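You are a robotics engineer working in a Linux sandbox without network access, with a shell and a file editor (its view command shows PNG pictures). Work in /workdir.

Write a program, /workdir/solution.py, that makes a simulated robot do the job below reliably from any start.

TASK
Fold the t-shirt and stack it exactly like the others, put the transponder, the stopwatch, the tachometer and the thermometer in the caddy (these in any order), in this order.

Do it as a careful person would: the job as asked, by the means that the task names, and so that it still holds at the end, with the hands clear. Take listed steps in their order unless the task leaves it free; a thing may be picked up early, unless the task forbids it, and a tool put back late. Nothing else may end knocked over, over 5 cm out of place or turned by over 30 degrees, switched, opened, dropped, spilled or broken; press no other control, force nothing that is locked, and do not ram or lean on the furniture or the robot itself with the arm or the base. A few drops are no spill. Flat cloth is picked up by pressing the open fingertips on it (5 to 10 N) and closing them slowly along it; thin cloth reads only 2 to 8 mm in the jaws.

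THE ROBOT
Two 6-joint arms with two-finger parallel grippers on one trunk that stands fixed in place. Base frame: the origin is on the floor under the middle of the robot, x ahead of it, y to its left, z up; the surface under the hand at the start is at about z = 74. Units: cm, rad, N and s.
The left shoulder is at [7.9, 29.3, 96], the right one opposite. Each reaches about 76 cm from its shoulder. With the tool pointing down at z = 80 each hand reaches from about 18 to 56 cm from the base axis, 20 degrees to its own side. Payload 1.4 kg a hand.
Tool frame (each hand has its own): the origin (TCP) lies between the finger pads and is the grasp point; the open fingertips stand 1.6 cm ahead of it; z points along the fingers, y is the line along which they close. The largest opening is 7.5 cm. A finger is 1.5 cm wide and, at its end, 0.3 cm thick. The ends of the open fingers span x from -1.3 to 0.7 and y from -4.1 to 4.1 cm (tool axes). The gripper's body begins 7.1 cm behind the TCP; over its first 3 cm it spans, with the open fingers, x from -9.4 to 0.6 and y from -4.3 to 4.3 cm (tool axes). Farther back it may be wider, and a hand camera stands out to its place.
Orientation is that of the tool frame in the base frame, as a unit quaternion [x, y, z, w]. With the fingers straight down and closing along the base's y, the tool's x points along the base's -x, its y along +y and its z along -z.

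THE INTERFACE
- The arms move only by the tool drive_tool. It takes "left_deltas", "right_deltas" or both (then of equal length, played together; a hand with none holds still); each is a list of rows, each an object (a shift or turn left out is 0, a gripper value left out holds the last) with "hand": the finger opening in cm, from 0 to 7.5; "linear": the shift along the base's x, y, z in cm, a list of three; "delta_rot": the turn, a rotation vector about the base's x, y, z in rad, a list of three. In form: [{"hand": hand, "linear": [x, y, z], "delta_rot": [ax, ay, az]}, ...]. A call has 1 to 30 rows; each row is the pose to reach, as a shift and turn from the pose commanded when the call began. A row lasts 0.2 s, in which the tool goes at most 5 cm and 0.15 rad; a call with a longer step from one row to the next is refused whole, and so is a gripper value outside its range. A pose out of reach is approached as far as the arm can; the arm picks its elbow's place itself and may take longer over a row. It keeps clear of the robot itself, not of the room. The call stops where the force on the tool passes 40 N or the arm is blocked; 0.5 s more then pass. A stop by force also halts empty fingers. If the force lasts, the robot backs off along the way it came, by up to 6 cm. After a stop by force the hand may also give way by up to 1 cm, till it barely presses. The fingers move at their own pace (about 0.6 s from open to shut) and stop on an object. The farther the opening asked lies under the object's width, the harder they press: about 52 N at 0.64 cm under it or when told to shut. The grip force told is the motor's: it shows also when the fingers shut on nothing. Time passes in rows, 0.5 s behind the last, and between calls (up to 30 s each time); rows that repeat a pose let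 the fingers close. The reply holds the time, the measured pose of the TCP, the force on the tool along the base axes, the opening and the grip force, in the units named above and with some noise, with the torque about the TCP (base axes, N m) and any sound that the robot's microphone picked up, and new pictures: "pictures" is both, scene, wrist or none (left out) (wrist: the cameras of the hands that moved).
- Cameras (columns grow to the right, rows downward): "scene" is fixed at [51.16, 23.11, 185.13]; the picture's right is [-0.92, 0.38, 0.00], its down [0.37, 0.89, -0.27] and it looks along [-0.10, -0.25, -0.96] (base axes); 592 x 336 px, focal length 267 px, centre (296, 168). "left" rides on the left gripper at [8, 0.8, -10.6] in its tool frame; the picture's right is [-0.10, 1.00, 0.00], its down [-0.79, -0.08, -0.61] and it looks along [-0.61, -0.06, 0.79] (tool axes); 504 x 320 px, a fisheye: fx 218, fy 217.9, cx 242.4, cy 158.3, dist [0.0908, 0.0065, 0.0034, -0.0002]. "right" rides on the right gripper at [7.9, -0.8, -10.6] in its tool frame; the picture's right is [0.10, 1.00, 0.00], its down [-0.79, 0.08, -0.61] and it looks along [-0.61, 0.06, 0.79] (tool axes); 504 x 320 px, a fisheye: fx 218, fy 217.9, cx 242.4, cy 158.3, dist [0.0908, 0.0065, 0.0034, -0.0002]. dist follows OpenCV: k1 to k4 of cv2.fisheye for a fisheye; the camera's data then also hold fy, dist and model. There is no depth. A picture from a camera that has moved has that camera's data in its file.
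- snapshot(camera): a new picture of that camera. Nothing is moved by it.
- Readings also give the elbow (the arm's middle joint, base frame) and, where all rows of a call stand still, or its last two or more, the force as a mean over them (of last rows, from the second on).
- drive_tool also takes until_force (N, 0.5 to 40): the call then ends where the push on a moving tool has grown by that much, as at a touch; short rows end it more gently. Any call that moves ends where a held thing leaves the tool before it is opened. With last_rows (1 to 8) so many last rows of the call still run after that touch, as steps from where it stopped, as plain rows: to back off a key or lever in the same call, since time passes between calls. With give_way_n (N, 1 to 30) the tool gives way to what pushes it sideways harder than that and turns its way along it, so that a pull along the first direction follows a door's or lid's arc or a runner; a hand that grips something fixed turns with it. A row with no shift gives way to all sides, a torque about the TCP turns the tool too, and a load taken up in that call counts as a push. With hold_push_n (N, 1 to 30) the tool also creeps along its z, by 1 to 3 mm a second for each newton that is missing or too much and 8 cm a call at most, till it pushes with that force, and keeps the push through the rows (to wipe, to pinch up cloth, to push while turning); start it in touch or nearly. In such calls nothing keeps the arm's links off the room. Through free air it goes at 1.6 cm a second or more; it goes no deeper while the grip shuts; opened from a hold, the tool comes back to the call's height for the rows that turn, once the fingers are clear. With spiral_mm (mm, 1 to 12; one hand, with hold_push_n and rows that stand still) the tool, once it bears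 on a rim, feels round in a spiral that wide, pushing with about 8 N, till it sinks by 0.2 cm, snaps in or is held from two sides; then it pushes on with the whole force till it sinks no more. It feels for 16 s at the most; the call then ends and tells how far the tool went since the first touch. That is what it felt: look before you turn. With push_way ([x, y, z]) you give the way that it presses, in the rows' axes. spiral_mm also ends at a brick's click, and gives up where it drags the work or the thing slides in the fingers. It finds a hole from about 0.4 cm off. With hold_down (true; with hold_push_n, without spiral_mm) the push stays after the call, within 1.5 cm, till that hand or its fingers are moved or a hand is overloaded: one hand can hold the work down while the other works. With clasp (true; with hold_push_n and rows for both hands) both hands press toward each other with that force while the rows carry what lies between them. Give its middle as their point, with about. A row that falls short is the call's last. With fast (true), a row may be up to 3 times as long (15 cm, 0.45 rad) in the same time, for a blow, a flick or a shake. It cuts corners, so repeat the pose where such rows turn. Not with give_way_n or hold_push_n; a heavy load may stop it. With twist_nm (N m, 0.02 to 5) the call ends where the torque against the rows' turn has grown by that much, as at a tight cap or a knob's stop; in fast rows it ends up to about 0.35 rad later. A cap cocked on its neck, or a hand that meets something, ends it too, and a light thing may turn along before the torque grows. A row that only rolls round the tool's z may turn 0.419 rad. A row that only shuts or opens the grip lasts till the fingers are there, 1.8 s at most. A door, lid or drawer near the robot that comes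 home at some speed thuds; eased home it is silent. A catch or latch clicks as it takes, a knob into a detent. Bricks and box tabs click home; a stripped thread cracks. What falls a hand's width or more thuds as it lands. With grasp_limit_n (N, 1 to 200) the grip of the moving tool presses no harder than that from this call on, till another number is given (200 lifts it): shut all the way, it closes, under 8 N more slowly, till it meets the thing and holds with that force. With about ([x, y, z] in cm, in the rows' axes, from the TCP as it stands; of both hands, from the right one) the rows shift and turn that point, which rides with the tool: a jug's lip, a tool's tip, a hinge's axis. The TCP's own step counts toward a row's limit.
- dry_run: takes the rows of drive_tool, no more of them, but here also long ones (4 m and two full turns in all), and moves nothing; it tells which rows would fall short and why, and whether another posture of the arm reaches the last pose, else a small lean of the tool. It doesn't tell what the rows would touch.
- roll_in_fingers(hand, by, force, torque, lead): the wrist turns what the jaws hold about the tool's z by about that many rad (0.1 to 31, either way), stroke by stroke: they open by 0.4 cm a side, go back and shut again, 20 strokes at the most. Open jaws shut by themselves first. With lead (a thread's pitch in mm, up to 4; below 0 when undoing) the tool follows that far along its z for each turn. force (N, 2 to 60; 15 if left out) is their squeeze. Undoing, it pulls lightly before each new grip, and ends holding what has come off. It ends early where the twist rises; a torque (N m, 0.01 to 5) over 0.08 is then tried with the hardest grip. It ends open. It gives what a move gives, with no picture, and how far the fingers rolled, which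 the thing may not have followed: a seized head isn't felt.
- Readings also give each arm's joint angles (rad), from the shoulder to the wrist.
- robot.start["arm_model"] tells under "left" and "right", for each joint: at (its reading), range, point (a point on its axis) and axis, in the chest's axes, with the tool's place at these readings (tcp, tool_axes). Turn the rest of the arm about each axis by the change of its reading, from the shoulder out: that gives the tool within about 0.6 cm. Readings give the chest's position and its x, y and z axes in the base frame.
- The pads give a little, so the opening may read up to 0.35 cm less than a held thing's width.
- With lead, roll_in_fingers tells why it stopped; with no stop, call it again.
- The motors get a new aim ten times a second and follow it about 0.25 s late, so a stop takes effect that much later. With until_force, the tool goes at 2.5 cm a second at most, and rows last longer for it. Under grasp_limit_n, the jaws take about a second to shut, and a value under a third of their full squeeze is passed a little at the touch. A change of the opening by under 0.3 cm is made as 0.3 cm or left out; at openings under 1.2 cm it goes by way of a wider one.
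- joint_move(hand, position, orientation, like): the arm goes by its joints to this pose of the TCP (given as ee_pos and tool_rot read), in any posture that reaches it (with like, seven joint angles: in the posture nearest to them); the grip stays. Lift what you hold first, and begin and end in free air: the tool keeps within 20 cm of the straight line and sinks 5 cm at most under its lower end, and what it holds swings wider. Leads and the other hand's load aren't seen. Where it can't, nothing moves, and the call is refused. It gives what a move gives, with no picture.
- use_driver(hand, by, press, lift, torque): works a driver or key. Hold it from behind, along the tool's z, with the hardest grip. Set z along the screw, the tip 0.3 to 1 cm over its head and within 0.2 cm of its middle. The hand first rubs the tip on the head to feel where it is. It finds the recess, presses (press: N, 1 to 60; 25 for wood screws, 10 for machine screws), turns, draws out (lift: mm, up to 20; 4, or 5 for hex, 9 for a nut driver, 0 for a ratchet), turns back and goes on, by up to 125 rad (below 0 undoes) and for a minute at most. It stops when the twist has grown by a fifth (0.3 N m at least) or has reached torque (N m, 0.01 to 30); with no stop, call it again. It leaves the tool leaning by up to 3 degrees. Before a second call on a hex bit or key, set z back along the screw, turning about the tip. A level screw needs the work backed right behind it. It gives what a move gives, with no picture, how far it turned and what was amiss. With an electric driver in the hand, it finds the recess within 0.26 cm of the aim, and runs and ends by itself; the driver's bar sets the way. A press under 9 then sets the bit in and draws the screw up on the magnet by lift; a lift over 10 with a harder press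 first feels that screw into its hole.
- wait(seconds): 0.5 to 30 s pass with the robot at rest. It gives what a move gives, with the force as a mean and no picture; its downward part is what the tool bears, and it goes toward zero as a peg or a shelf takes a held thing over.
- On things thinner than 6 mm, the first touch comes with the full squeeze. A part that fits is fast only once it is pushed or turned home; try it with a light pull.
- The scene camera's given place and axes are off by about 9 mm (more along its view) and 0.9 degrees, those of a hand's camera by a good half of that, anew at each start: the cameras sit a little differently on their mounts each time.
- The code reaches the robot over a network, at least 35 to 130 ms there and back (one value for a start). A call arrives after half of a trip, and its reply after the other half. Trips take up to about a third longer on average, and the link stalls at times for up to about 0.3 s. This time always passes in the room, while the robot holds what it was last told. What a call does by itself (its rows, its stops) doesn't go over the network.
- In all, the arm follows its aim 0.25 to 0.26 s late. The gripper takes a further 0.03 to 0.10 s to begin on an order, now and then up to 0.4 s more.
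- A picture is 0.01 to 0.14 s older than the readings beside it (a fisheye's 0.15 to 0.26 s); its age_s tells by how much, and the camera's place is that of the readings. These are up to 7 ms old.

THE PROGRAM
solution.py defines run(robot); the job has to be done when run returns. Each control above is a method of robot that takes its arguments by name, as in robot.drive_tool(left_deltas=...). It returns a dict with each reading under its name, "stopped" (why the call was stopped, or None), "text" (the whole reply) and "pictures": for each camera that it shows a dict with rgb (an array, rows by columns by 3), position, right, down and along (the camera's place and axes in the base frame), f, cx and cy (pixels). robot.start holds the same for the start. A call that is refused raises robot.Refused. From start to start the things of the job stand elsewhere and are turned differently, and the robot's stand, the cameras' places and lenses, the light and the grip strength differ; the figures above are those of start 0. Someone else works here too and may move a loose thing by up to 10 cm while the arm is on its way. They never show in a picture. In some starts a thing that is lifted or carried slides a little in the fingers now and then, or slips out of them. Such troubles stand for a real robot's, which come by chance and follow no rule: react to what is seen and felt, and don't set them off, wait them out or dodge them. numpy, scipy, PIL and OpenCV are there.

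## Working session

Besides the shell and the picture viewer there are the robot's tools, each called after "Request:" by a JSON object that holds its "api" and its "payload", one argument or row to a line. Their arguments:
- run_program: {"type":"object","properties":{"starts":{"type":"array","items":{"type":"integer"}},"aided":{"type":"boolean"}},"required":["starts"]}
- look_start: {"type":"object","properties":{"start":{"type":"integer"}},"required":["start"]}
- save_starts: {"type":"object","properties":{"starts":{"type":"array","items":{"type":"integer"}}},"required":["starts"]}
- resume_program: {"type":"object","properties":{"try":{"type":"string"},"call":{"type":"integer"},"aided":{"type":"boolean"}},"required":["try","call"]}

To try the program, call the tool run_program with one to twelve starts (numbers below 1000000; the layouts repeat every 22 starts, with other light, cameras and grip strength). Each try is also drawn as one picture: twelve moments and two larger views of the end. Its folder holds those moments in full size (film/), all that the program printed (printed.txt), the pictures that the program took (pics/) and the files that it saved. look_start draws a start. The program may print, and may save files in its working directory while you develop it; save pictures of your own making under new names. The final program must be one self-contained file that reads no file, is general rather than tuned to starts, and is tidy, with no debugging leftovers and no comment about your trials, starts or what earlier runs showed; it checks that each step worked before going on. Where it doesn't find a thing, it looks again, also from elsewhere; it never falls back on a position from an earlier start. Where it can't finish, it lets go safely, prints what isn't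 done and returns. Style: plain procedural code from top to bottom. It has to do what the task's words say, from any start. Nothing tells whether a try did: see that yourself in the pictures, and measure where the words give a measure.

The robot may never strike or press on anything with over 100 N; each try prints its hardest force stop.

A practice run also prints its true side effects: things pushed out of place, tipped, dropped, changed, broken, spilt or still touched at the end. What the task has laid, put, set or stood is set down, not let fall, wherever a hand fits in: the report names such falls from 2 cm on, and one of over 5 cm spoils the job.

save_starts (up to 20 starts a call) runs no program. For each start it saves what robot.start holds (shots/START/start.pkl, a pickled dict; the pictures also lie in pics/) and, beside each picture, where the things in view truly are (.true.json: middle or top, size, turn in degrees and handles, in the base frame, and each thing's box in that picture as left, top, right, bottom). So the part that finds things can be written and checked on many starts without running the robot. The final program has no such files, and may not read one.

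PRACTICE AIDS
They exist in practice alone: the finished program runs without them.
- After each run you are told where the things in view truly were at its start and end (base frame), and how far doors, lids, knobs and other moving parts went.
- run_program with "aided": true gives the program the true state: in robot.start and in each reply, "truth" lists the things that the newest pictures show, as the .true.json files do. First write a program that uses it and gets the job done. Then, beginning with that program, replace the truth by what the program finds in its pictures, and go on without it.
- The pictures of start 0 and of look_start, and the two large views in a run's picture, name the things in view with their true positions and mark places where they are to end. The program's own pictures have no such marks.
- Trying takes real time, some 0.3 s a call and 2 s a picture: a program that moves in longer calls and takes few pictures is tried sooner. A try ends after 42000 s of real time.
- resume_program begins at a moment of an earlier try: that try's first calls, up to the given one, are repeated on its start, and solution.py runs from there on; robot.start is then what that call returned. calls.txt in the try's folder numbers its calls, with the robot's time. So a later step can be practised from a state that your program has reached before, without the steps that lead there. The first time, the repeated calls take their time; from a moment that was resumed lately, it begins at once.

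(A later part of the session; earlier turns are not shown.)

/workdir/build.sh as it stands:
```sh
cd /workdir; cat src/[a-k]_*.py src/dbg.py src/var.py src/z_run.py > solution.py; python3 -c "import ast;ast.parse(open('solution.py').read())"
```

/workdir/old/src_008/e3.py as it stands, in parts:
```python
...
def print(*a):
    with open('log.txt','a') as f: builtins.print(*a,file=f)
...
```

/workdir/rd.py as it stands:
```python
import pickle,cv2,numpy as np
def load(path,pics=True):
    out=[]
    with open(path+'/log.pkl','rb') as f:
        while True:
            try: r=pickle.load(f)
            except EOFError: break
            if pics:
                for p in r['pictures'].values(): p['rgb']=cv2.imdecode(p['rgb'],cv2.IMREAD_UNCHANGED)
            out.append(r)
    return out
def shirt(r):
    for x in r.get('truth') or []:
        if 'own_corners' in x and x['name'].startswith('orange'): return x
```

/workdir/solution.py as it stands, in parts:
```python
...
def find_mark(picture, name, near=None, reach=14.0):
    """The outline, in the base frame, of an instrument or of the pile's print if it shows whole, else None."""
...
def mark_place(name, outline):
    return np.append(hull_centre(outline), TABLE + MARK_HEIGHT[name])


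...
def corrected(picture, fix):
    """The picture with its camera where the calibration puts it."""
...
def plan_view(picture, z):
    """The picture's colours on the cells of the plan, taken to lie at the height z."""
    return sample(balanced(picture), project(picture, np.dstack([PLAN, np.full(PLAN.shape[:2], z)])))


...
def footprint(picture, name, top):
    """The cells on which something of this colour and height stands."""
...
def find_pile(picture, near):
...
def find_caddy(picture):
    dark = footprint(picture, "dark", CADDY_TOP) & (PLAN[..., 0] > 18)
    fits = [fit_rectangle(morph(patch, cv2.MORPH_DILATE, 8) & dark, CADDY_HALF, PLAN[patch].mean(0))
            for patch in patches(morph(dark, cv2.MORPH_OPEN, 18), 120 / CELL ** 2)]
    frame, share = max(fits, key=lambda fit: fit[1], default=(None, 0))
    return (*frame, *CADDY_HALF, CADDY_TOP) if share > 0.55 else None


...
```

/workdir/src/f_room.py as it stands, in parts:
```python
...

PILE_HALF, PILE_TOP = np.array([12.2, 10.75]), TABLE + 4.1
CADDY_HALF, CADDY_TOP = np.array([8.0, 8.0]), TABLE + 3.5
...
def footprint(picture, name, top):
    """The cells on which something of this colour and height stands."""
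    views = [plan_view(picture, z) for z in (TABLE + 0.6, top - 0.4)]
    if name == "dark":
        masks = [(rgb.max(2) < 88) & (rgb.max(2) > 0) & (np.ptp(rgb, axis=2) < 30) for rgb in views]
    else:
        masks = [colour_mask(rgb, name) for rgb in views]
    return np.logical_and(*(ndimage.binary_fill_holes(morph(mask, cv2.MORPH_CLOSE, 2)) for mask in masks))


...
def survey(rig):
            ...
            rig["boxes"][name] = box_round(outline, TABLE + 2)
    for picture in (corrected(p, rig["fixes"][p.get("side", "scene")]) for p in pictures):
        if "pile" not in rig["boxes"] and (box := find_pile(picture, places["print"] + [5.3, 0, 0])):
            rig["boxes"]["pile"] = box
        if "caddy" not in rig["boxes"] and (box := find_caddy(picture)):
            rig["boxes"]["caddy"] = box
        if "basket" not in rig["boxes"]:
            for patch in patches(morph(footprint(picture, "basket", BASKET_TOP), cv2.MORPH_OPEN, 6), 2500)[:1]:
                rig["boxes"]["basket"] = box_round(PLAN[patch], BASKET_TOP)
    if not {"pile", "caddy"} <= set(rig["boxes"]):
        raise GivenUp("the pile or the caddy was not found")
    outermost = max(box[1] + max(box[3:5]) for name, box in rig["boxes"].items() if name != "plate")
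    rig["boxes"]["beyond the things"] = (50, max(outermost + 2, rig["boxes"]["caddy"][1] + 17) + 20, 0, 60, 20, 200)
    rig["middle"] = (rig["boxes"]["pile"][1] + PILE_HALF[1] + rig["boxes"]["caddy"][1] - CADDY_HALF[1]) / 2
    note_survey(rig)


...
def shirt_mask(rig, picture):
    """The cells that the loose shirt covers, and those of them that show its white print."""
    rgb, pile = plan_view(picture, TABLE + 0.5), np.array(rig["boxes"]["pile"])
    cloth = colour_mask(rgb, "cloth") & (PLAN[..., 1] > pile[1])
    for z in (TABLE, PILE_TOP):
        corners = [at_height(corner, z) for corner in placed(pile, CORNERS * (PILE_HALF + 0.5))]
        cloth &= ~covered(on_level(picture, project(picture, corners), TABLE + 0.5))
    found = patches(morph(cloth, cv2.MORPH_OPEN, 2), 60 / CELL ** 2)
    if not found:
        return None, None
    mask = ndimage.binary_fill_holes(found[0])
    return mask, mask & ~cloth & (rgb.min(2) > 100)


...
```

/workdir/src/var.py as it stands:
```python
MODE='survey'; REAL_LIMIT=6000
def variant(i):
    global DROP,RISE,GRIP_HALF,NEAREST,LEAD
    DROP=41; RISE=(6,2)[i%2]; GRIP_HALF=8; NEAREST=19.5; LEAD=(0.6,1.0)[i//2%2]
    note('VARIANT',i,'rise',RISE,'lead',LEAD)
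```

Request:
{"api": "run_program", "payload": {
  "starts": [2,4,5,7,10,11,14,15,18,19,20,21],
  "aided": true
}}

```text
start 2: the program ran to its end; ended at 21 s after 16 calls; force stops 0; side effects: none; picture: runs/009_start2/film.png
truly, at the start (base frame, cm): orange club t-shirt middle [43.9, 2.5, 77.5], its own corners (two of the hem, then the upper outer ends) [[35.8, 2.9, 74.2], [43.4, 4.8, 74.1], [45.6, -7.3, 74.1], [37.8, 9.8, 74.3]], the middle of its top edge [53.0, -2.8, 74.1], 17% lying open; transponder middle [43.2, 30.4, 74.8], turned -109.0 degrees; race caddy top [28.2, 36.7, 74.4], turned -90.0 degrees; stopwatch middle [44.0, 40.7, 74.8], turned -36.0 degrees; tachometer middle [52.8, 39.0, 74.9], turned -1.0 degrees; thermometer middle [61.3, 30.1, 74.9], turned 45.0 degrees; caddy middle [28.2, 36.7, 75.7], turned -90.0 degrees; folded club t-shirt middle [29.7, -37.7, 77.1], turned -92.0 degrees; folded club t-shirt middle [29.4, -38.7, 75.0], turned -94.0 degrees
truly, at the end (base frame, cm): orange club t-shirt middle [43.9, 2.5, 77.5], its own corners (two of the hem, then the upper outer ends) [[35.8, 2.9, 74.2], [43.4, 4.8, 74.1], [45.6, -7.3, 74.1], [37.8, 9.8, 74.3]], the middle of its top edge [53.0, -2.8, 74.1], 17% lying open; transponder middle [43.2, 30.4, 74.8], turned -109.0 degrees; race caddy top [28.2, 36.7, 74.4], turned -90.0 degrees; stopwatch middle [44.0, 40.7, 74.8], turned -36.0 degrees; tachometer middle [52.8, 39.0, 74.9], turned -1.0 degrees; thermometer middle [61.3, 30.1, 74.9], turned 45.0 degrees; folded club t-shirt middle [29.7, -37.7, 77.1], turned -92.0 degrees; folded club t-shirt middle [29.4, -38.7, 75.0], turned -94.0 degrees; caddy middle [28.2, 36.7, 75.7], turned -90.0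 degrees; bit case lid middle [22.9, -76.0, 76.4], turned to 180.0 degrees (shut 0.0, open 180.0); crumpled tissue middle [39.9, -73.4, 76.7]; small nut socket middle [33.0, -77.2, 77.8], turned 10.0 degrees
truly, parts that move: bit case lid turns from 0 (shut) to 180 (open) degrees: 180 at the start, 180 to 180 on the way, 180 at the end

start 4: the program ran to its end; ended at 22 s after 16 calls; force stops 0; side effects: none; picture: runs/009_start4/film.png
truly, at the start (base frame, cm): orange club t-shirt middle [44.0, -4.7, 77.7], its own corners (two of the hem, then the upper outer ends) [[45.2, -11.5, 74.2], [42.2, -7.1, 74.2], [43.0, 6.3, 74.1], [50.3, -6.1, 74.5]], the middle of its top edge [44.7, -1.3, 79.8], 16% lying open; transponder middle [64.3, 21.9, 74.8], turned -147.0 degrees; race caddy top [28.2, 31.7, 74.4], turned -90.0 degrees; stopwatch middle [55.1, 39.6, 74.8], turned -80.0 degrees; tachometer middle [42.2, 31.2, 74.9], turned -6.0 degrees; thermometer middle [48.8, 25.7, 74.9], turned -32.0 degrees; caddy middle [28.2, 31.7, 75.7], turned -90.0 degrees; folded club t-shirt middle [30.1, -42.8, 77.1], turned -89.0 degrees; folded club t-shirt middle [29.9, -43.6, 75.0], turned -91.0 degrees
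truly, at the end (base frame, cm): orange club t-shirt middle [44.0, -4.7, 77.7], its own corners (two of the hem, then the upper outer ends) [[45.2, -11.5, 74.2], [42.2, -7.1, 74.2], [43.0, 6.3, 74.1], [50.3, -6.1, 74.5]], the middle of its top edge [44.7, -1.3, 79.8], 16% lying open; transponder middle [64.3, 21.9, 74.8], turned -147.0 degrees; race caddy top [28.2, 31.7, 74.4], turned -90.0 degrees; stopwatch middle [55.1, 39.6, 74.8], turned -80.0 degrees; tachometer middle [42.2, 31.2, 74.9], turned -6.0 degrees; thermometer middle [48.8, 25.7, 74.9], turned -32.0 degrees; folded club t-shirt middle [30.1, -42.8, 77.1], turned -89.0 degrees; caddy middle [28.2, 31.7, 75.7], turned -90.0 degrees; folded club t-shirt middle [29.9, -43.6, 75.0], turned -91.0 degrees; bit case lid middle [22.9, -81.0, 76.4], turned to 180.0 degrees (shut 0.0, open 180.0); crumpled tissue middle [39.9, -78.4, 76.7]; small nut socket middle [33.0, -82.2, 77.8], turned 10.0 degrees
truly, parts that move: bit case lid turns from 0 (shut) to 180 (open) degrees: 180 at the start, 180 to 180 on the way, 180 at the end

start 5: the program ran to its end; ended at 15 s after 14 calls; force stops 0; side effects: none; picture: runs/009_start5/film.png
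truly, at the start (base frame, cm): orange club t-shirt middle [47.0, 7.7, 77.7], its own corners (two of the hem, then the upper outer ends) [[45.8, 14.5, 74.2], [48.8, 10.0, 74.2], [48.0, -3.3, 74.1], [40.7, 9.1, 74.5]], the middle of its top edge [46.3, 4.3, 79.8], 17% lying open; transponder middle [46.2, 33.2, 74.8], turned -71.0 degrees; race caddy top [33.2, 41.7, 74.4], turned -90.0 degrees; stopwatch middle [59.9, 41.8, 74.8], turned 97.0 degrees; tachometer middle [47.4, 55.3, 74.9], turned 98.0 degrees; thermometer middle [57.7, 32.3, 74.9], turned -62.0 degrees; caddy middle [33.2, 41.7, 75.7], turned -90.0 degrees; folded club t-shirt middle [37.8, -32.0, 77.1], turned -87.0 degrees; folded club t-shirt middle [37.7, -32.6, 75.0], turned -90.0 degrees
truly, at the end (base frame, cm): orange club t-shirt middle [47.0, 7.7, 77.7], its own corners (two of the hem, then the upper outer ends) [[45.8, 14.5, 74.2], [48.8, 10.0, 74.2], [48.0, -3.3, 74.1], [40.7, 9.1, 74.5]], the middle of its top edge [46.3, 4.3, 79.8], 17% lying open; transponder middle [46.2, 33.2, 74.8], turned -71.0 degrees; race caddy top [33.2, 41.7, 74.4], turned -90.0 degrees; stopwatch middle [59.9, 41.8, 74.8], turned 97.0 degrees; tachometer middle [47.4, 55.3, 74.9], turned 98.0 degrees; thermometer middle [57.7, 32.3, 74.9], turned -62.0 degrees; caddy middle [33.2, 41.7, 75.7], turned -90.0 degrees; folded club t-shirt middle [37.8, -32.0, 77.1], turned -87.0 degrees; folded club t-shirt middle [37.7, -32.6, 75.0], turned -90.0 degrees; washing basket middle [68.8, -31.1, 78.2], turned 3.0 degrees
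truly, parts that move: bit case lid turns from 0 (shut) to 180 (open) degrees: 180 at the start, 180 to 180 on the way, 180 at the end
Not done: the pile or the caddy was not found

start 7: the program ran to its end; ended at 22 s after 16 calls; force stops 0; side effects: none; picture: runs/009_start7/film.png
truly, at the start (base frame, cm): orange club t-shirt middle [44.0, 5.3, 77.7], its own corners (two of the hem, then the upper outer ends) [[45.2, -1.5, 74.2], [42.2, 3.0, 74.2], [43.0, 16.3, 74.1], [50.3, 3.9, 74.5]], the middle of its top edge [44.7, 8.7, 79.8], 16% lying open; transponder middle [41.6, 33.4, 74.8], turned -40.0 degrees; race caddy top [28.2, 41.7, 74.4], turned -90.0 degrees; stopwatch middle [50.6, 48.0, 74.8], turned 93.0 degrees; tachometer middle [49.7, 37.9, 74.9], turned -80.0 degrees; thermometer middle [53.9, 29.7, 74.9], turned 82.0 degrees; caddy middle [28.2, 41.7, 75.7], turned -90.0 degrees; folded club t-shirt middle [30.0, -32.2, 77.1], turned -88.0 degrees; folded club t-shirt middle [29.7, -33.0, 75.0], turned -91.0 degrees
truly, at the end (base frame, cm): orange club t-shirt middle [44.0, 5.3, 77.7], its own corners (two of the hem, then the upper outer ends) [[45.2, -1.5, 74.2], [42.2, 3.0, 74.2], [43.0, 16.3, 74.1], [50.3, 3.9, 74.5]], the middle of its top edge [44.7, 8.7, 79.8], 16% lying open; transponder middle [41.6, 33.4, 74.8], turned -40.0 degrees; race caddy top [28.2, 41.7, 74.4], turned -90.0 degrees; stopwatch middle [50.6, 48.0, 74.8], turned 93.0 degrees; tachometer middle [49.7, 37.9, 74.9], turned -80.0 degrees; thermometer middle [53.9, 29.7, 74.9], turned 82.0 degrees; folded club t-shirt middle [30.0, -32.2, 77.1], turned -88.0 degrees; caddy middle [28.2, 41.7, 75.7], turned -90.0 degrees; folded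 club t-shirt middle [29.7, -33.0, 75.0], turned -91.0 degrees; bit case lid middle [22.9, -71.0, 76.4], turned to 180.0 degrees (shut 0.0, open 180.0)
truly, parts that move: bit case lid turns from 0 (shut) to 180 (open) degrees: 180 at the start, 180 to 180 on the way, 180 at the end

start 10: the program ran to its end; ended at 21 s after 16 calls; force stops 0; side effects: none; picture: runs/009_start10/film.png
truly, at the start (base frame, cm): orange club t-shirt middle [43.9, 12.5, 77.5], its own corners (two of the hem, then the upper outer ends) [[35.8, 12.9, 74.2], [43.4, 14.8, 74.1], [45.6, 2.7, 74.1], [37.8, 19.8, 74.3]], the middle of its top edge [53.0, 7.2, 74.1], 17% lying open; transponder middle [43.1, 40.7, 74.8], turned -5.0 degrees; race caddy top [28.2, 46.7, 74.4], turned -90.0 degrees; stopwatch middle [44.0, 50.7, 74.8], turned -44.0 degrees; tachometer middle [66.4, 47.5, 74.9], turned 44.0 degrees; thermometer middle [52.1, 35.9, 74.9], turned -164.0 degrees; caddy middle [28.2, 46.7, 75.7], turned -90.0 degrees; folded club t-shirt middle [30.6, -21.0, 77.1], turned -87.0 degrees; folded club t-shirt middle [30.6, -21.6, 75.0], turned -89.0 degrees
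truly, at the end (base frame, cm): orange club t-shirt middle [43.9, 12.5, 77.5], its own corners (two of the hem, then the upper outer ends) [[35.8, 12.9, 74.2], [43.4, 14.8, 74.1], [45.6, 2.7, 74.1], [37.8, 19.8, 74.3]], the middle of its top edge [53.0, 7.2, 74.1], 17% lying open; transponder middle [43.1, 40.7, 74.8], turned -5.0 degrees; race caddy top [28.2, 46.7, 74.4], turned -90.0 degrees; stopwatch middle [44.0, 50.7, 74.8], turned -44.0 degrees; tachometer middle [66.4, 47.5, 74.9], turned 44.0 degrees; thermometer middle [52.1, 35.9, 74.9], turned -164.0 degrees; folded club t-shirt middle [30.6, -21.0, 77.1], turned -87.0 degrees; caddy middle [28.2, 46.7, 75.7], turned -90.0 degrees; folded club t-shirt middle [30.6, -21.6, 75.0], turned -89.0 degrees

start 11: the program ran to its end; ended at 21 s after 16 calls; force stops 0; side effects: none; picture: runs/009_start11/film.png
truly, at the start (base frame, cm): orange club t-shirt middle [42.1, -4.5, 77.5], its own corners (two of the hem, then the upper outer ends) [[50.2, -5.0, 74.2], [42.6, -6.8, 74.1], [40.4, 5.3, 74.1], [48.2, -11.8, 74.3]], the middle of its top edge [33.0, 0.8, 74.1], 17% lying open; transponder middle [51.3, 21.9, 74.8], turned 65.0 degrees; race caddy top [28.2, 31.7, 74.4], turned -90.0 degrees; stopwatch middle [69.4, 28.3, 74.8], turned 88.0 degrees; tachometer middle [43.7, 43.1, 74.9], turned 36.0 degrees; thermometer middle [59.5, 22.5, 74.9], turned -110.0 degrees; caddy middle [28.2, 31.7, 75.7], turned -90.0 degrees; folded club t-shirt middle [29.7, -39.5, 77.1], turned -91.0 degrees; folded club t-shirt middle [29.5, -40.5, 75.0], turned -94.0 degrees
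truly, at the end (base frame, cm): orange club t-shirt middle [42.1, -4.5, 77.5], its own corners (two of the hem, then the upper outer ends) [[50.2, -5.0, 74.2], [42.6, -6.8, 74.1], [40.4, 5.3, 74.1], [48.2, -11.8, 74.3]], the middle of its top edge [33.0, 0.8, 74.1], 17% lying open; transponder middle [51.3, 21.9, 74.8], turned 65.0 degrees; race caddy top [28.2, 31.7, 74.4], turned -90.0 degrees; stopwatch middle [69.4, 28.3, 74.8], turned 88.0 degrees; tachometer middle [43.7, 43.1, 74.9], turned 36.0 degrees; thermometer middle [59.5, 22.5, 74.9], turned -110.0 degrees; folded club t-shirt middle [29.7, -39.5, 77.1], turned -91.0 degrees; folded club t-shirt middle [29.5, -40.5, 75.0], turned -94.0 degrees; caddy middle [28.2, 31.7, 75.7], turned -90.0 degrees

start 14: the program ran to its end; ended at 15 s after 14 calls; force stops 0; side effects: none; picture: runs/009_start14/film.png
truly, at the start (base frame, cm): orange club t-shirt middle [42.0, -2.3, 77.7], its own corners (two of the hem, then the upper outer ends) [[40.8, 4.5, 74.2], [43.8, 0.0, 74.2], [43.0, -13.3, 74.1], [35.7, -0.9, 74.5]], the middle of its top edge [41.3, -5.7, 79.8], 17% lying open; transponder middle [56.2, 19.4, 74.8], turned -24.0 degrees; race caddy top [28.2, 31.7, 74.4], turned -90.0 degrees; stopwatch middle [47.8, 42.8, 74.8], turned 82.0 degrees; tachometer middle [51.5, 33.6, 74.9], turned -3.0 degrees; thermometer middle [61.8, 23.6, 74.9], turned 178.0 degrees; caddy middle [28.2, 31.7, 75.7], turned -90.0 degrees; folded club t-shirt middle [30.1, -42.8, 77.1], turned -89.0 degrees
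truly, at the end (base frame, cm): orange club t-shirt middle [42.0, -2.3, 77.7], its own corners (two of the hem, then the upper outer ends) [[40.8, 4.5, 74.2], [43.8, 0.0, 74.2], [43.0, -13.3, 74.1], [35.7, -0.9, 74.5]], the middle of its top edge [41.3, -5.7, 79.8], 17% lying open; transponder middle [56.2, 19.4, 74.8], turned -24.0 degrees; race caddy top [28.2, 31.7, 74.4], turned -90.0 degrees; stopwatch middle [47.8, 42.8, 74.8], turned 82.0 degrees; tachometer middle [51.5, 33.6, 74.9], turned -3.0 degrees; thermometer middle [61.8, 23.6, 74.9], turned 178.0 degrees; caddy middle [28.2, 31.7, 75.7], turned -90.0 degrees; folded club t-shirt middle [30.1, -42.8, 77.1], turned -89.0 degrees; folded club t-shirt middle [29.9, -43.6, 75.0], turned -91.0 degrees; washing basket middle [59.9, -40.3, 78.2], turned -2.0 degrees
Not done: the pile or the caddy was not found

start 15: the program ran to its end; ended at 21 s after 16 calls; force stops 0; side effects: none; picture: runs/009_start15/film.png
truly, at the start (base frame, cm): orange club t-shirt middle [42.0, 2.7, 77.7], its own corners (two of the hem, then the upper outer ends) [[40.8, 9.5, 74.2], [43.8, 5.0, 74.2], [43.0, -8.3, 74.1], [35.7, 4.1, 74.5]], the middle of its top edge [41.3, -0.7, 79.8], 17% lying open; transponder middle [42.2, 29.0, 74.8], turned -161.0 degrees; race caddy top [28.2, 36.7, 74.4], turned -90.0 degrees; stopwatch middle [47.4, 44.8, 74.8], turned -168.0 degrees; tachometer middle [57.9, 39.3, 74.9], turned -87.0 degrees; thermometer middle [49.7, 28.8, 74.9], turned -40.0 degrees; caddy middle [28.2, 36.7, 75.7], turned -90.0 degrees; folded club t-shirt middle [30.1, -37.8, 77.1], turned -89.0 degrees; folded club t-shirt middle [29.9, -38.6, 75.0], turned -91.0 degrees
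truly, at the end (base frame, cm): orange club t-shirt middle [42.0, 2.7, 77.7], its own corners (two of the hem, then the upper outer ends) [[40.8, 9.5, 74.2], [43.8, 5.0, 74.2], [43.0, -8.3, 74.1], [35.7, 4.1, 74.5]], the middle of its top edge [41.3, -0.7, 79.8], 17% lying open; transponder middle [42.2, 29.0, 74.8], turned -161.0 degrees; race caddy top [28.2, 36.7, 74.4], turned -90.0 degrees; stopwatch middle [47.4, 44.8, 74.8], turned -168.0 degrees; tachometer middle [57.9, 39.3, 74.9], turned -87.0 degrees; thermometer middle [49.7, 28.8, 74.9], turned -40.0 degrees; folded club t-shirt middle [30.1, -37.8, 77.1], turned -89.0 degrees; folded club t-shirt middle [29.9, -38.6, 75.0], turned -91.0 degrees; caddy middle [28.2, 36.7, 75.7], turned -90.0 degrees; bit case lid middle [22.9, -76.0, 76.4], turned to 180.0 degrees (shut 0.0, open 180.0); crumpled tissue middle [39.9, -73.4, 76.7]; small nut socket middle [33.0, -77.2, 77.8], turned 10.0 degrees
truly, parts that move: bit case lid turns from 0 (shut) to 180 (open) degrees: 180 at the start, 180 to 180 on the way, 180 at the end

start 18: the program ran to its end; ended at 15 s after 14 calls; force stops 0; side effects: none; picture: runs/009_start18/film.png
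truly, at the start (base frame, cm): orange club t-shirt middle [42.1, 5.5, 77.5], its own corners (two of the hem, then the upper outer ends) [[50.2, 5.0, 74.2], [42.6, 3.2, 74.1], [40.4, 15.3, 74.1], [48.2, -1.8, 74.3]], the middle of its top edge [33.0, 10.8, 74.1], 17% lying open; transponder middle [45.7, 36.2, 74.8], turned 90.0 degrees; race caddy top [28.2, 41.7, 74.4], turned -90.0 degrees; stopwatch middle [46.4, 50.7, 74.8], turned 16.0 degrees; tachometer middle [63.7, 41.1, 74.9], turned -45.0 degrees; thermometer middle [62.3, 32.1, 74.9], turned 152.0 degrees; caddy middle [28.2, 41.7, 75.7], turned -90.0 degrees; folded club t-shirt middle [29.9, -27.5, 77.1], turned -87.0 degrees; folded club t-shirt middle [29.9, -28.1, 75.0], turned -89.0 degrees
truly, at the end (base frame, cm): orange club t-shirt middle [42.1, 5.5, 77.5], its own corners (two of the hem, then the upper outer ends) [[50.2, 5.0, 74.2], [42.6, 3.2, 74.1], [40.4, 15.3, 74.1], [48.2, -1.8, 74.3]], the middle of its top edge [33.0, 10.8, 74.1], 17% lying open; transponder middle [45.7, 36.2, 74.8], turned 90.0 degrees; race caddy top [28.2, 41.7, 74.4], turned -90.0 degrees; stopwatch middle [46.4, 50.7, 74.8], turned 16.0 degrees; tachometer middle [63.7, 41.1, 74.9], turned -45.0 degrees; thermometer middle [62.3, 32.1, 74.9], turned 152.0 degrees; caddy middle [28.2, 41.7, 75.7], turned -90.0 degrees; folded club t-shirt middle [29.9, -27.5, 77.1], turned -87.0 degrees; folded club t-shirt middle [29.9, -28.1, 75.0], turned -89.0 degrees; washing basket middle [60.2, -34.2, 78.2], turned 0.0 degrees
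Not done: the pile or the caddy was not found

start 19: the program ran to its end; ended at 22 s after 16 calls; force stops 0; side effects: none; picture: runs/009_start19/film.png
truly, at the start (base frame, cm): orange club t-shirt middle [42.1, 5.5, 77.5], its own corners (two of the hem, then the upper outer ends) [[50.2, 5.0, 74.2], [42.6, 3.2, 74.1], [40.4, 15.3, 74.1], [48.2, -1.8, 74.3]], the middle of its top edge [33.0, 10.8, 74.1], 17% lying open; transponder middle [47.6, 34.7, 74.8], turned 74.0 degrees; race caddy top [28.2, 41.7, 74.4], turned -90.0 degrees; stopwatch middle [43.3, 43.0, 74.8], turned -100.0 degrees; tachometer middle [55.9, 48.2, 74.9], turned 155.0 degrees; thermometer middle [58.5, 35.2, 74.9], turned -58.0 degrees; caddy middle [28.2, 41.7, 75.7], turned -90.0 degrees; folded club t-shirt middle [30.1, -32.8, 77.1], turned -89.0 degrees; folded club t-shirt middle [29.9, -33.6, 75.0], turned -91.0 degrees
truly, at the end (base frame, cm): orange club t-shirt middle [42.1, 5.5, 77.5], its own corners (two of the hem, then the upper outer ends) [[50.2, 5.0, 74.2], [42.6, 3.2, 74.1], [40.4, 15.3, 74.1], [48.2, -1.8, 74.3]], the middle of its top edge [33.0, 10.8, 74.1], 17% lying open; transponder middle [47.6, 34.7, 74.8], turned 74.0 degrees; race caddy top [28.2, 41.7, 74.4], turned -90.0 degrees; stopwatch middle [43.3, 43.0, 74.8], turned -100.0 degrees; tachometer middle [55.9, 48.2, 74.9], turned 155.0 degrees; thermometer middle [58.5, 35.2, 74.9], turned -58.0 degrees; folded club t-shirt middle [30.1, -32.8, 77.1], turned -89.0 degrees; caddy middle [28.2, 41.7, 75.7], turned -90.0 degrees; folded club t-shirt middle [29.9, -33.6, 75.0], turned -91.0 degrees; bit case lid middle [22.9, -71.0, 76.4], turned to 180.0 degrees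 (shut 0.0, open 180.0); crumpled tissue middle [39.9, -68.4, 76.7]; small nut socket middle [33.0, -72.2, 77.8], turned 10.0 degrees
truly, parts that move: bit case lid turns from 0 (shut) to 180 (open) degrees: 180 at the start, 180 to 180 on the way, 180 at the end

start 20: the program ran to its end; ended at 16 s after 14 calls; force stops 0; side effects: none; picture: runs/009_start20/film.png
truly, at the start (base frame, cm): orange club t-shirt middle [44.0, -4.7, 77.7], its own corners (two of the hem, then the upper outer ends) [[45.2, -11.5, 74.2], [42.2, -7.0, 74.2], [43.0, 6.3, 74.1], [50.3, -6.1, 74.5]], the middle of its top edge [44.7, -1.3, 79.8], 16% lying open; transponder middle [44.9, 24.9, 74.8], turned -119.0 degrees; race caddy top [28.2, 31.7, 74.4], turned -90.0 degrees; stopwatch middle [68.3, 37.4, 74.8], turned 25.0 degrees; tachometer middle [44.5, 34.4, 74.9], turned 54.0 degrees; thermometer middle [53.0, 24.9, 74.9], turned -45.0 degrees; caddy middle [28.2, 31.7, 75.7], turned -90.0 degrees; folded club t-shirt middle [29.3, -42.6, 77.1], turned -90.0 degrees; folded club t-shirt middle [29.1, -43.5, 75.0], turned -93.0 degrees
truly, at the end (base frame, cm): orange club t-shirt middle [44.0, -4.7, 77.7], its own corners (two of the hem, then the upper outer ends) [[45.2, -11.5, 74.2], [42.2, -7.0, 74.2], [43.0, 6.3, 74.1], [50.3, -6.1, 74.5]], the middle of its top edge [44.7, -1.3, 79.8], 16% lying open; transponder middle [44.9, 24.9, 74.8], turned -119.0 degrees; race caddy top [28.2, 31.7, 74.4], turned -90.0 degrees; stopwatch middle [68.3, 37.4, 74.8], turned 25.0 degrees; tachometer middle [44.5, 34.4, 74.9], turned 54.0 degrees; thermometer middle [53.0, 24.9, 74.9], turned -45.0 degrees; caddy middle [28.2, 31.7,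 75.7], turned -90.0 degrees; folded club t-shirt middle [29.3, -42.6, 77.1], turned -90.0 degrees; folded club t-shirt middle [29.1, -43.5, 75.0], turned -93.0 degrees; washing basket middle [61.6, -41.0, 78.2], turned 9.0 degrees
truly, parts that move: bit case lid turns from 0 (shut) to 180 (open) degrees: 180 at the start, 180 to 180 on the way, 180 at the end
Not done: the pile or the caddy was not found

start 21: the program ran to its end; ended at 16 s after 14 calls; force stops 0; side effects: none; picture: runs/009_start21/film.png
truly, at the start (base frame, cm): orange club t-shirt middle [43.9, -2.5, 77.5], its own corners (two of the hem, then the upper outer ends) [[35.8, -2.1, 74.2], [43.4, -0.2, 74.1], [45.6, -12.3, 74.1], [37.8, 4.8, 74.3]], the middle of its top edge [53.0, -7.8, 74.1], 17% lying open; transponder middle [48.0, 25.8, 74.8], turned -82.0 degrees; race caddy top [28.2, 31.7, 74.4], turned -90.0 degrees; stopwatch middle [56.1, 42.5, 74.8], turned 132.0 degrees; tachometer middle [50.1, 33.9, 74.9], turned 12.0 degrees; thermometer middle [68.3, 23.1, 74.9], turned 106.0 degrees; caddy middle [28.2, 31.7, 75.7], turned -90.0 degrees; folded club t-shirt middle [30.7, -40.3, 77.1], turned -86.0 degrees
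truly, at the end (base frame, cm): orange club t-shirt middle [43.9, -2.5, 77.5], its own corners (two of the hem, then the upper outer ends) [[35.8, -2.1, 74.2], [43.4, -0.2, 74.1], [45.6, -12.3, 74.1], [37.8, 4.8, 74.3]], the middle of its top edge [53.0, -7.8, 74.1], 17% lying open; transponder middle [48.0, 25.8, 74.8], turned -82.0 degrees; race caddy top [28.2, 31.7, 74.4], turned -90.0 degrees; stopwatch middle [56.1, 42.5, 74.8], turned 132.0 degrees; tachometer middle [50.1, 33.9, 74.9], turned 12.0 degrees; thermometer middle [68.3, 23.1, 74.9], turned 106.0 degrees; caddy middle [28.2, 31.7, 75.7], turned -90.0 degrees; folded club t-shirt middle [30.7, -40.3, 77.1], turned -86.0 degrees; folded club t-shirt middle [30.8, -40.9, 75.0], turned -89.0 degrees; washing basket middle [63.6, -42.5, 78.2], turned -13.0 degrees
truly, parts that move: bit case lid turns from 0 (shut) to 180 (open) degrees: 180 at the start, 180 to 180 on the way, 180 at the end
Not done: the pile or the caddy was not found
```

```bash
cd /workdir; grep -h "!!" runs/009*/log.txt | cut -c1-250 | head -5; for s in 2 4 7 10 11 15 19; do echo $s $(grep "BOX \(pile\|caddy\|transp\|stopw\)" runs/009_start$s/log.txt | sed 's/BOX //; s/\[[^]]*\] (.err., array//'); done; tail -4 runs/009_start2/log.txt | cut -c1-150; cat > sv.py <<'E'
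import sys; from rd import *
exec(open('solution.py').read())
ims=[]
for s in (5,14,18,20,21,2):
    L=load(f'runs/009_start{s}'); p=L[2]['pictures']['scene']
    rgb=plan_view(p,77); im=np.clip(rgb,0,255).astype(np.uint8)[:,:,::-1].copy()
    for n,z,c in (('dark',77.5,(0,255,0)),('cloth',78.1,(255,255,0)),('basket',82.4,(0,0,255))):
        cv2.drawContours(im,cv2.findContours(footprint(p,n,z).astype(np.uint8),0,1)[0],-1,c)
    o=find_mark(p,'print')
    print(s,o is not None and find_pile(p,mark_place('print',o)+[5.3,0,0]) is not None,find_caddy(p) is not None)
    ims.append(im.transpose(1,0,2)[::-1,::-1])
c=3; cv2.imwrite('v/s.png',np.vstack([np.hstack(ims[i:i+c]) for i in range(0,len(ims),c)]))
E
python3 sv.py
```

```text
2 transponder ([ 0. , -0.1]), 5.3) stopwatch ([-0.3, -0.3]), 22.4) pile ([-0.1, -0.4]), 5.0) caddy ([0.3, 0.2]), -4.1)
4 transponder ([ 0.8, -1. ]), 6.8) stopwatch ([ 0.8, -1.3]), -2.3) pile ([-0.3, -0.9]), 4.3) caddy ([ 0.8, -0.4]), -0.2)
7 transponder ([ 0.3, -0.1]), -0.1) stopwatch ([ 0.4, -0.1]), -19.1) pile ([-0.4, -0.6]), 2.7) caddy ([-0.1, 0. ]), -2.6)
10 transponder ([0.2, 0.3]), -0.1) stopwatch ([0.4, 0.2]), -20.0) caddy ([0.2, 0.6]), -0.9) pile ([-1.1, -0.5]), 4.5)
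11 transponder ([0.1, 0.4]), -1.6) stopwatch ([0.5, 0.4]), -24.3) caddy ([-0.2, 1.2]), 0.1) pile ([-0.9, -0.8]), 3.1)
15 transponder ([ 0.5, -0.2]), 6.8) stopwatch ([ 0.5, -0.1]), 17.3) caddy ([0.4, 0.3]), -0.7) pile ([-0.6, -0.7]), 3.8)
19 transponder ([ 0.2, -0. ]), 3.1) stopwatch ([ 0.1, -0. ]), 15.9) caddy ([0.1, 0.5]), 0.7) pile ([ 1.1, -0.3]), 3.4)
BOX beyond the things [ 50.   73.9   0.   60.   20.  200. ] None
#15 t=21.2 real=54 look_at_shirt L[ 22.2  41.  101. ] F[1 0 1] g0.0/45 R[ 22.  -40.2 100.8] F[-1  1 -1] g0.0/45 
#16 t=None real=55 look_at_shirt 
LOOK A[35.8  2.9 74.2] B[43.4  4.8 74.1] C[45.6 -7.3 74.1] D[37.8  9.8 74.3] N[53.  -2.8 74.1] top 86.7 open 0.17
5 False True
14 False True
18 False True
20 False True
21 False True
2 True False
```

View /workdir/v/s.png

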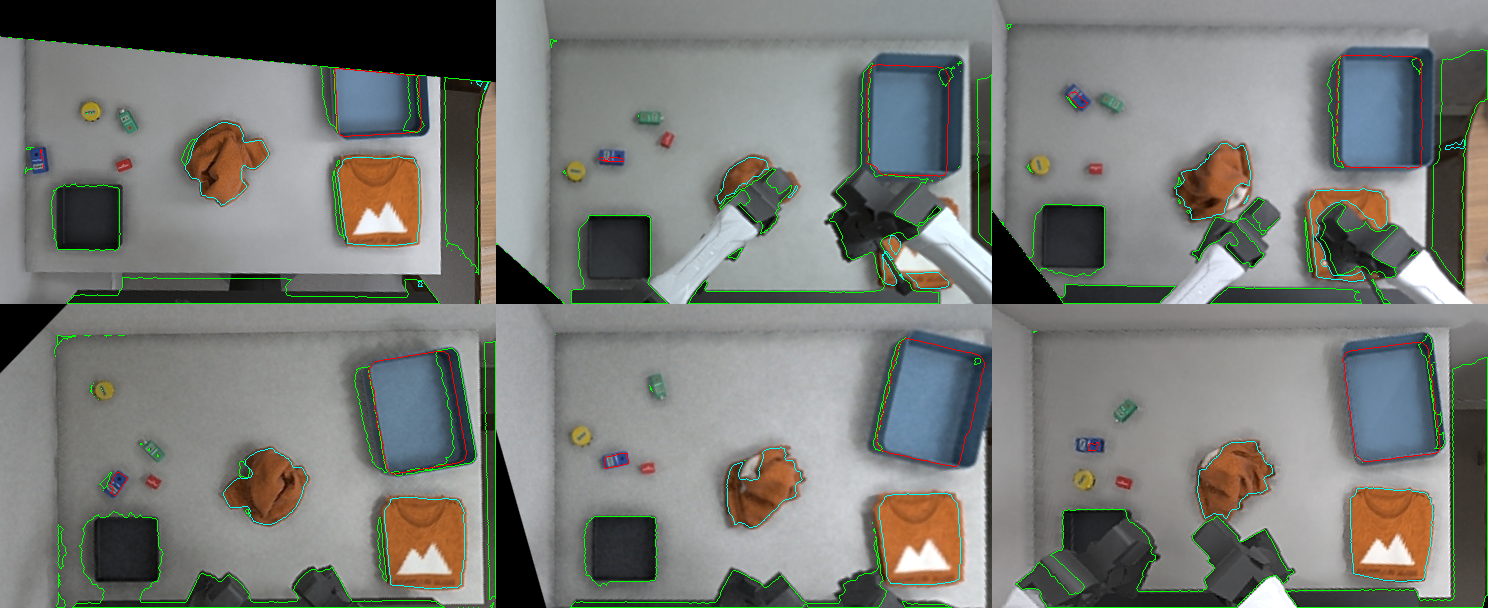

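```bash
cd /workdir; sed -i 's/PILE_HALF, PILE_TOP = np.array(\[12.2, 10.75\])/PILE_HALF, PILE_TOP = np.array([11.4, 10.3])/; s/rgb.max(2) < 88/rgb.max(2) < 72/; s/CORNERS \* (PILE_HALF + 0.5)/CORNERS * (PILE_HALF + 1)/; s/box_round(PLAN\[patch\], BASKET_TOP)/box_round(PLAN[morph(patch, cv2.MORPH_DILATE, 3)], BASKET_TOP)/' src/f_room.py; sh build.sh; cat > replay.py <<'E'
# replays a log's replies to the program (pictures and readings), for checking perception offline
import sys; sys.path.insert(0,'/workdir')
from rd import *
class End(Exception): pass
class Replay:
    Refused=End
    def __init__(s,L): s.L=L; s.i=0; s.start=L[0]
    def nxt(s,**k):
        s.i+=1
        if s.i>=len(s.L): raise End
        return s.L[s.i]
    drive_tool=snapshot=wait=nxt
def program():
    ns={}; exec(compile(open('/workdir/solution.py').read(),'sol','exec'),ns); ns['note']=lambda *a:None; ns['note_survey']=lambda r:None; ns['variant'](0); return ns
def new_rig(ns,robot):
    rig={"robot": robot, "reply": robot.start, "boxes": {"plate": ns['ROBOT_PLATE']}, "shut on cloth": set(),"fixes": {"scene": np.zeros(6), "left": np.zeros(12), "right": np.zeros(12)}}
    rig['aim']={s:ns['measured'](rig,s) for s in ns['SIDES']}; return rig
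def surveyed(ns,L):
    rig=new_rig(ns,Replay(L)); pics=[]; rp=ns['raw_picture']
    ns['raw_picture']=lambda r,c:(pics.append(rp(r,c)),pics[-1])[1]
    try: ns['survey'](rig)
    except (End,ns['GivenUp']) as e: print('ended',e)
    ns['raw_picture']=rp; return rig,pics
E
cat > sv2.py <<'E'
from replay import *
ns=program(); globals().update({k:v for k,v in ns.items() if k[:2]!='__'})
fr=ns['fit_rectangle']; S=[]
def f(*a): r=fr(*a); S.append(r[1]); return r
ns['fit_rectangle']=f
for s in (2, 4, 5, 7, 10, 11, 14, 15, 18, 19, 20, 21):
    L=load(f'runs/009_start{s}'); rig,pics=surveyed(ns,L); T={x['name']:x for x in L[0]['truth'][::-1]}
    for n,fn in (('folded club t-shirt',lambda p:find_pile(p,np.array(T['folded club t-shirt']['centre']))),('caddy',find_caddy)):
        o=f"{s} {n[:5]}"
        for p in pics:
            c=p.get('side','scene'); b=fn(corrected(p,rig['fixes'][c]))
            if b: o+=f" {c[0]}{np.array(b[:2])-T[n]['centre'][:2]}{(np.degrees(b[2])-T[n]['yaw']+45)%90-45:.0f}/{S[-1]:.2f}"
        print(o)
E
python3 sv2.py
```

```text
2 folde s[-0.   0.2]-2/0.75 r[-0.2  0.2]-3/0.61 r[0.1 0.6]-5/0.46
2 caddy l[ 0.2 -0.1]-2/0.64
4 folde s[-0.3 -0.5]-2/0.72 r[-1.  -0.5]-4/0.75 r[-0.8 -0.4]-2/0.67 r[-0.3 -0.4]-2/0.66
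4 caddy s[ 0.7 -0.4]-0/0.73
5 folde s[-0.7  0.2]-3/0.67 r[-1.   0.1]0/0.58 r[-0.9  0.2]-1/0.55 r[-1.1  0.1]-3/0.57
5 caddy s[ 0.1 -0.1]-1/0.95 l[-0.2 -0.1]-0/0.64 l[-0.1 -0.1]1/0.86 r[-0.2  0.3]-1/0.88
7 folde s[-0.3 -0.1]-3/0.75 r[-0.7 -0.3]-4/0.70 r[-0.9  0.2]-4/0.61 r[-0.3 -0.3]-2/0.57
7 caddy s[0.1 0. ]-2/0.39 l[0.9 0.2]-1/0.80 r[ 0.4 -0.5]0/0.69 l[ 0.7 -0.6]0/0.67 l[0.3 0.3]-1/0.91 r[-0.1  1.5]-0/0.89
10 folde s[-0.5  0. ]-2/0.72 r[-1.2  0. ]-3/0.72 r[-1.2  0.3]-3/0.62 r[-0.5 -0.2]-2/0.60
10 caddy s[0.2 0.6]-0/0.49 r[0.5 0.8]-0/0.79 l[0.2 1.3]-5/0.63 r[-0.1  1.5]-1/0.84
11 folde s[-0.3 -0.4]-3/0.65 r[-0.9 -0.3]-3/0.76 r[-0.9 -0.2]-2/0.67 r[-0.5 -0.2]-2/0.65
11 caddy s[-0.2  1. ]-1/0.84 r[-0.5  1.7]0/0.83
14 folde r[-0.7  1.2]-3/0.49
14 caddy s[-1.   0.9]-0/0.71 r[-0.   0.8]0/0.24 l[0.  0.5]-3/0.63 r[-0.5  1.1]-0/0.87
15 folde r[-0.8 -0.4]-1/0.75 r[-0.9 -0.4]-1/0.73 r[-0.2 -1. ]0/0.54
15 caddy s[ 0.4 -0.1]0/0.34 l[0.3 0.1]-1/0.59 r[ 0.6 -0.2]1/0.67 l[0.6 0. ]-0/0.81 r[0.3 0.7]-0/0.90
18 folde r[-0.8 -0.1]1/0.63 r[-0.4  0.1]-0/0.58 r[-0.7  0.4]-3/0.61
18 caddy s[0.7 0.8]-2/0.88 r[-0.3  1.4]-2/0.89
19 folde r[-0.7 -0.3]2/0.65 r[-0.2 -0.2]1/0.56 r[-1.2 -0.4]-1/0.62
19 caddy s[ 0.2 -0. ]-0/0.38 l[0.4 0.8]-4/0.58 r[-1.  2.]-2/0.77
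20 folde s[-0.2  0.3]-2/0.67 r[-0.9  0.3]-2/0.67 r[-0.7  0.4]-4/0.54 r[-0.5  0.2]-1/0.56
20 caddy s[-0.6  0.9]1/0.78 l[-0.8  0.4]-1/0.57
21 folde s[-0.5  1.2]-4/0.57 r[-1.7  1.3]0/0.57
21 caddy s[-0.6  1.7]-0/0.24 r[-0.6 -2.3]-4/0.90
```

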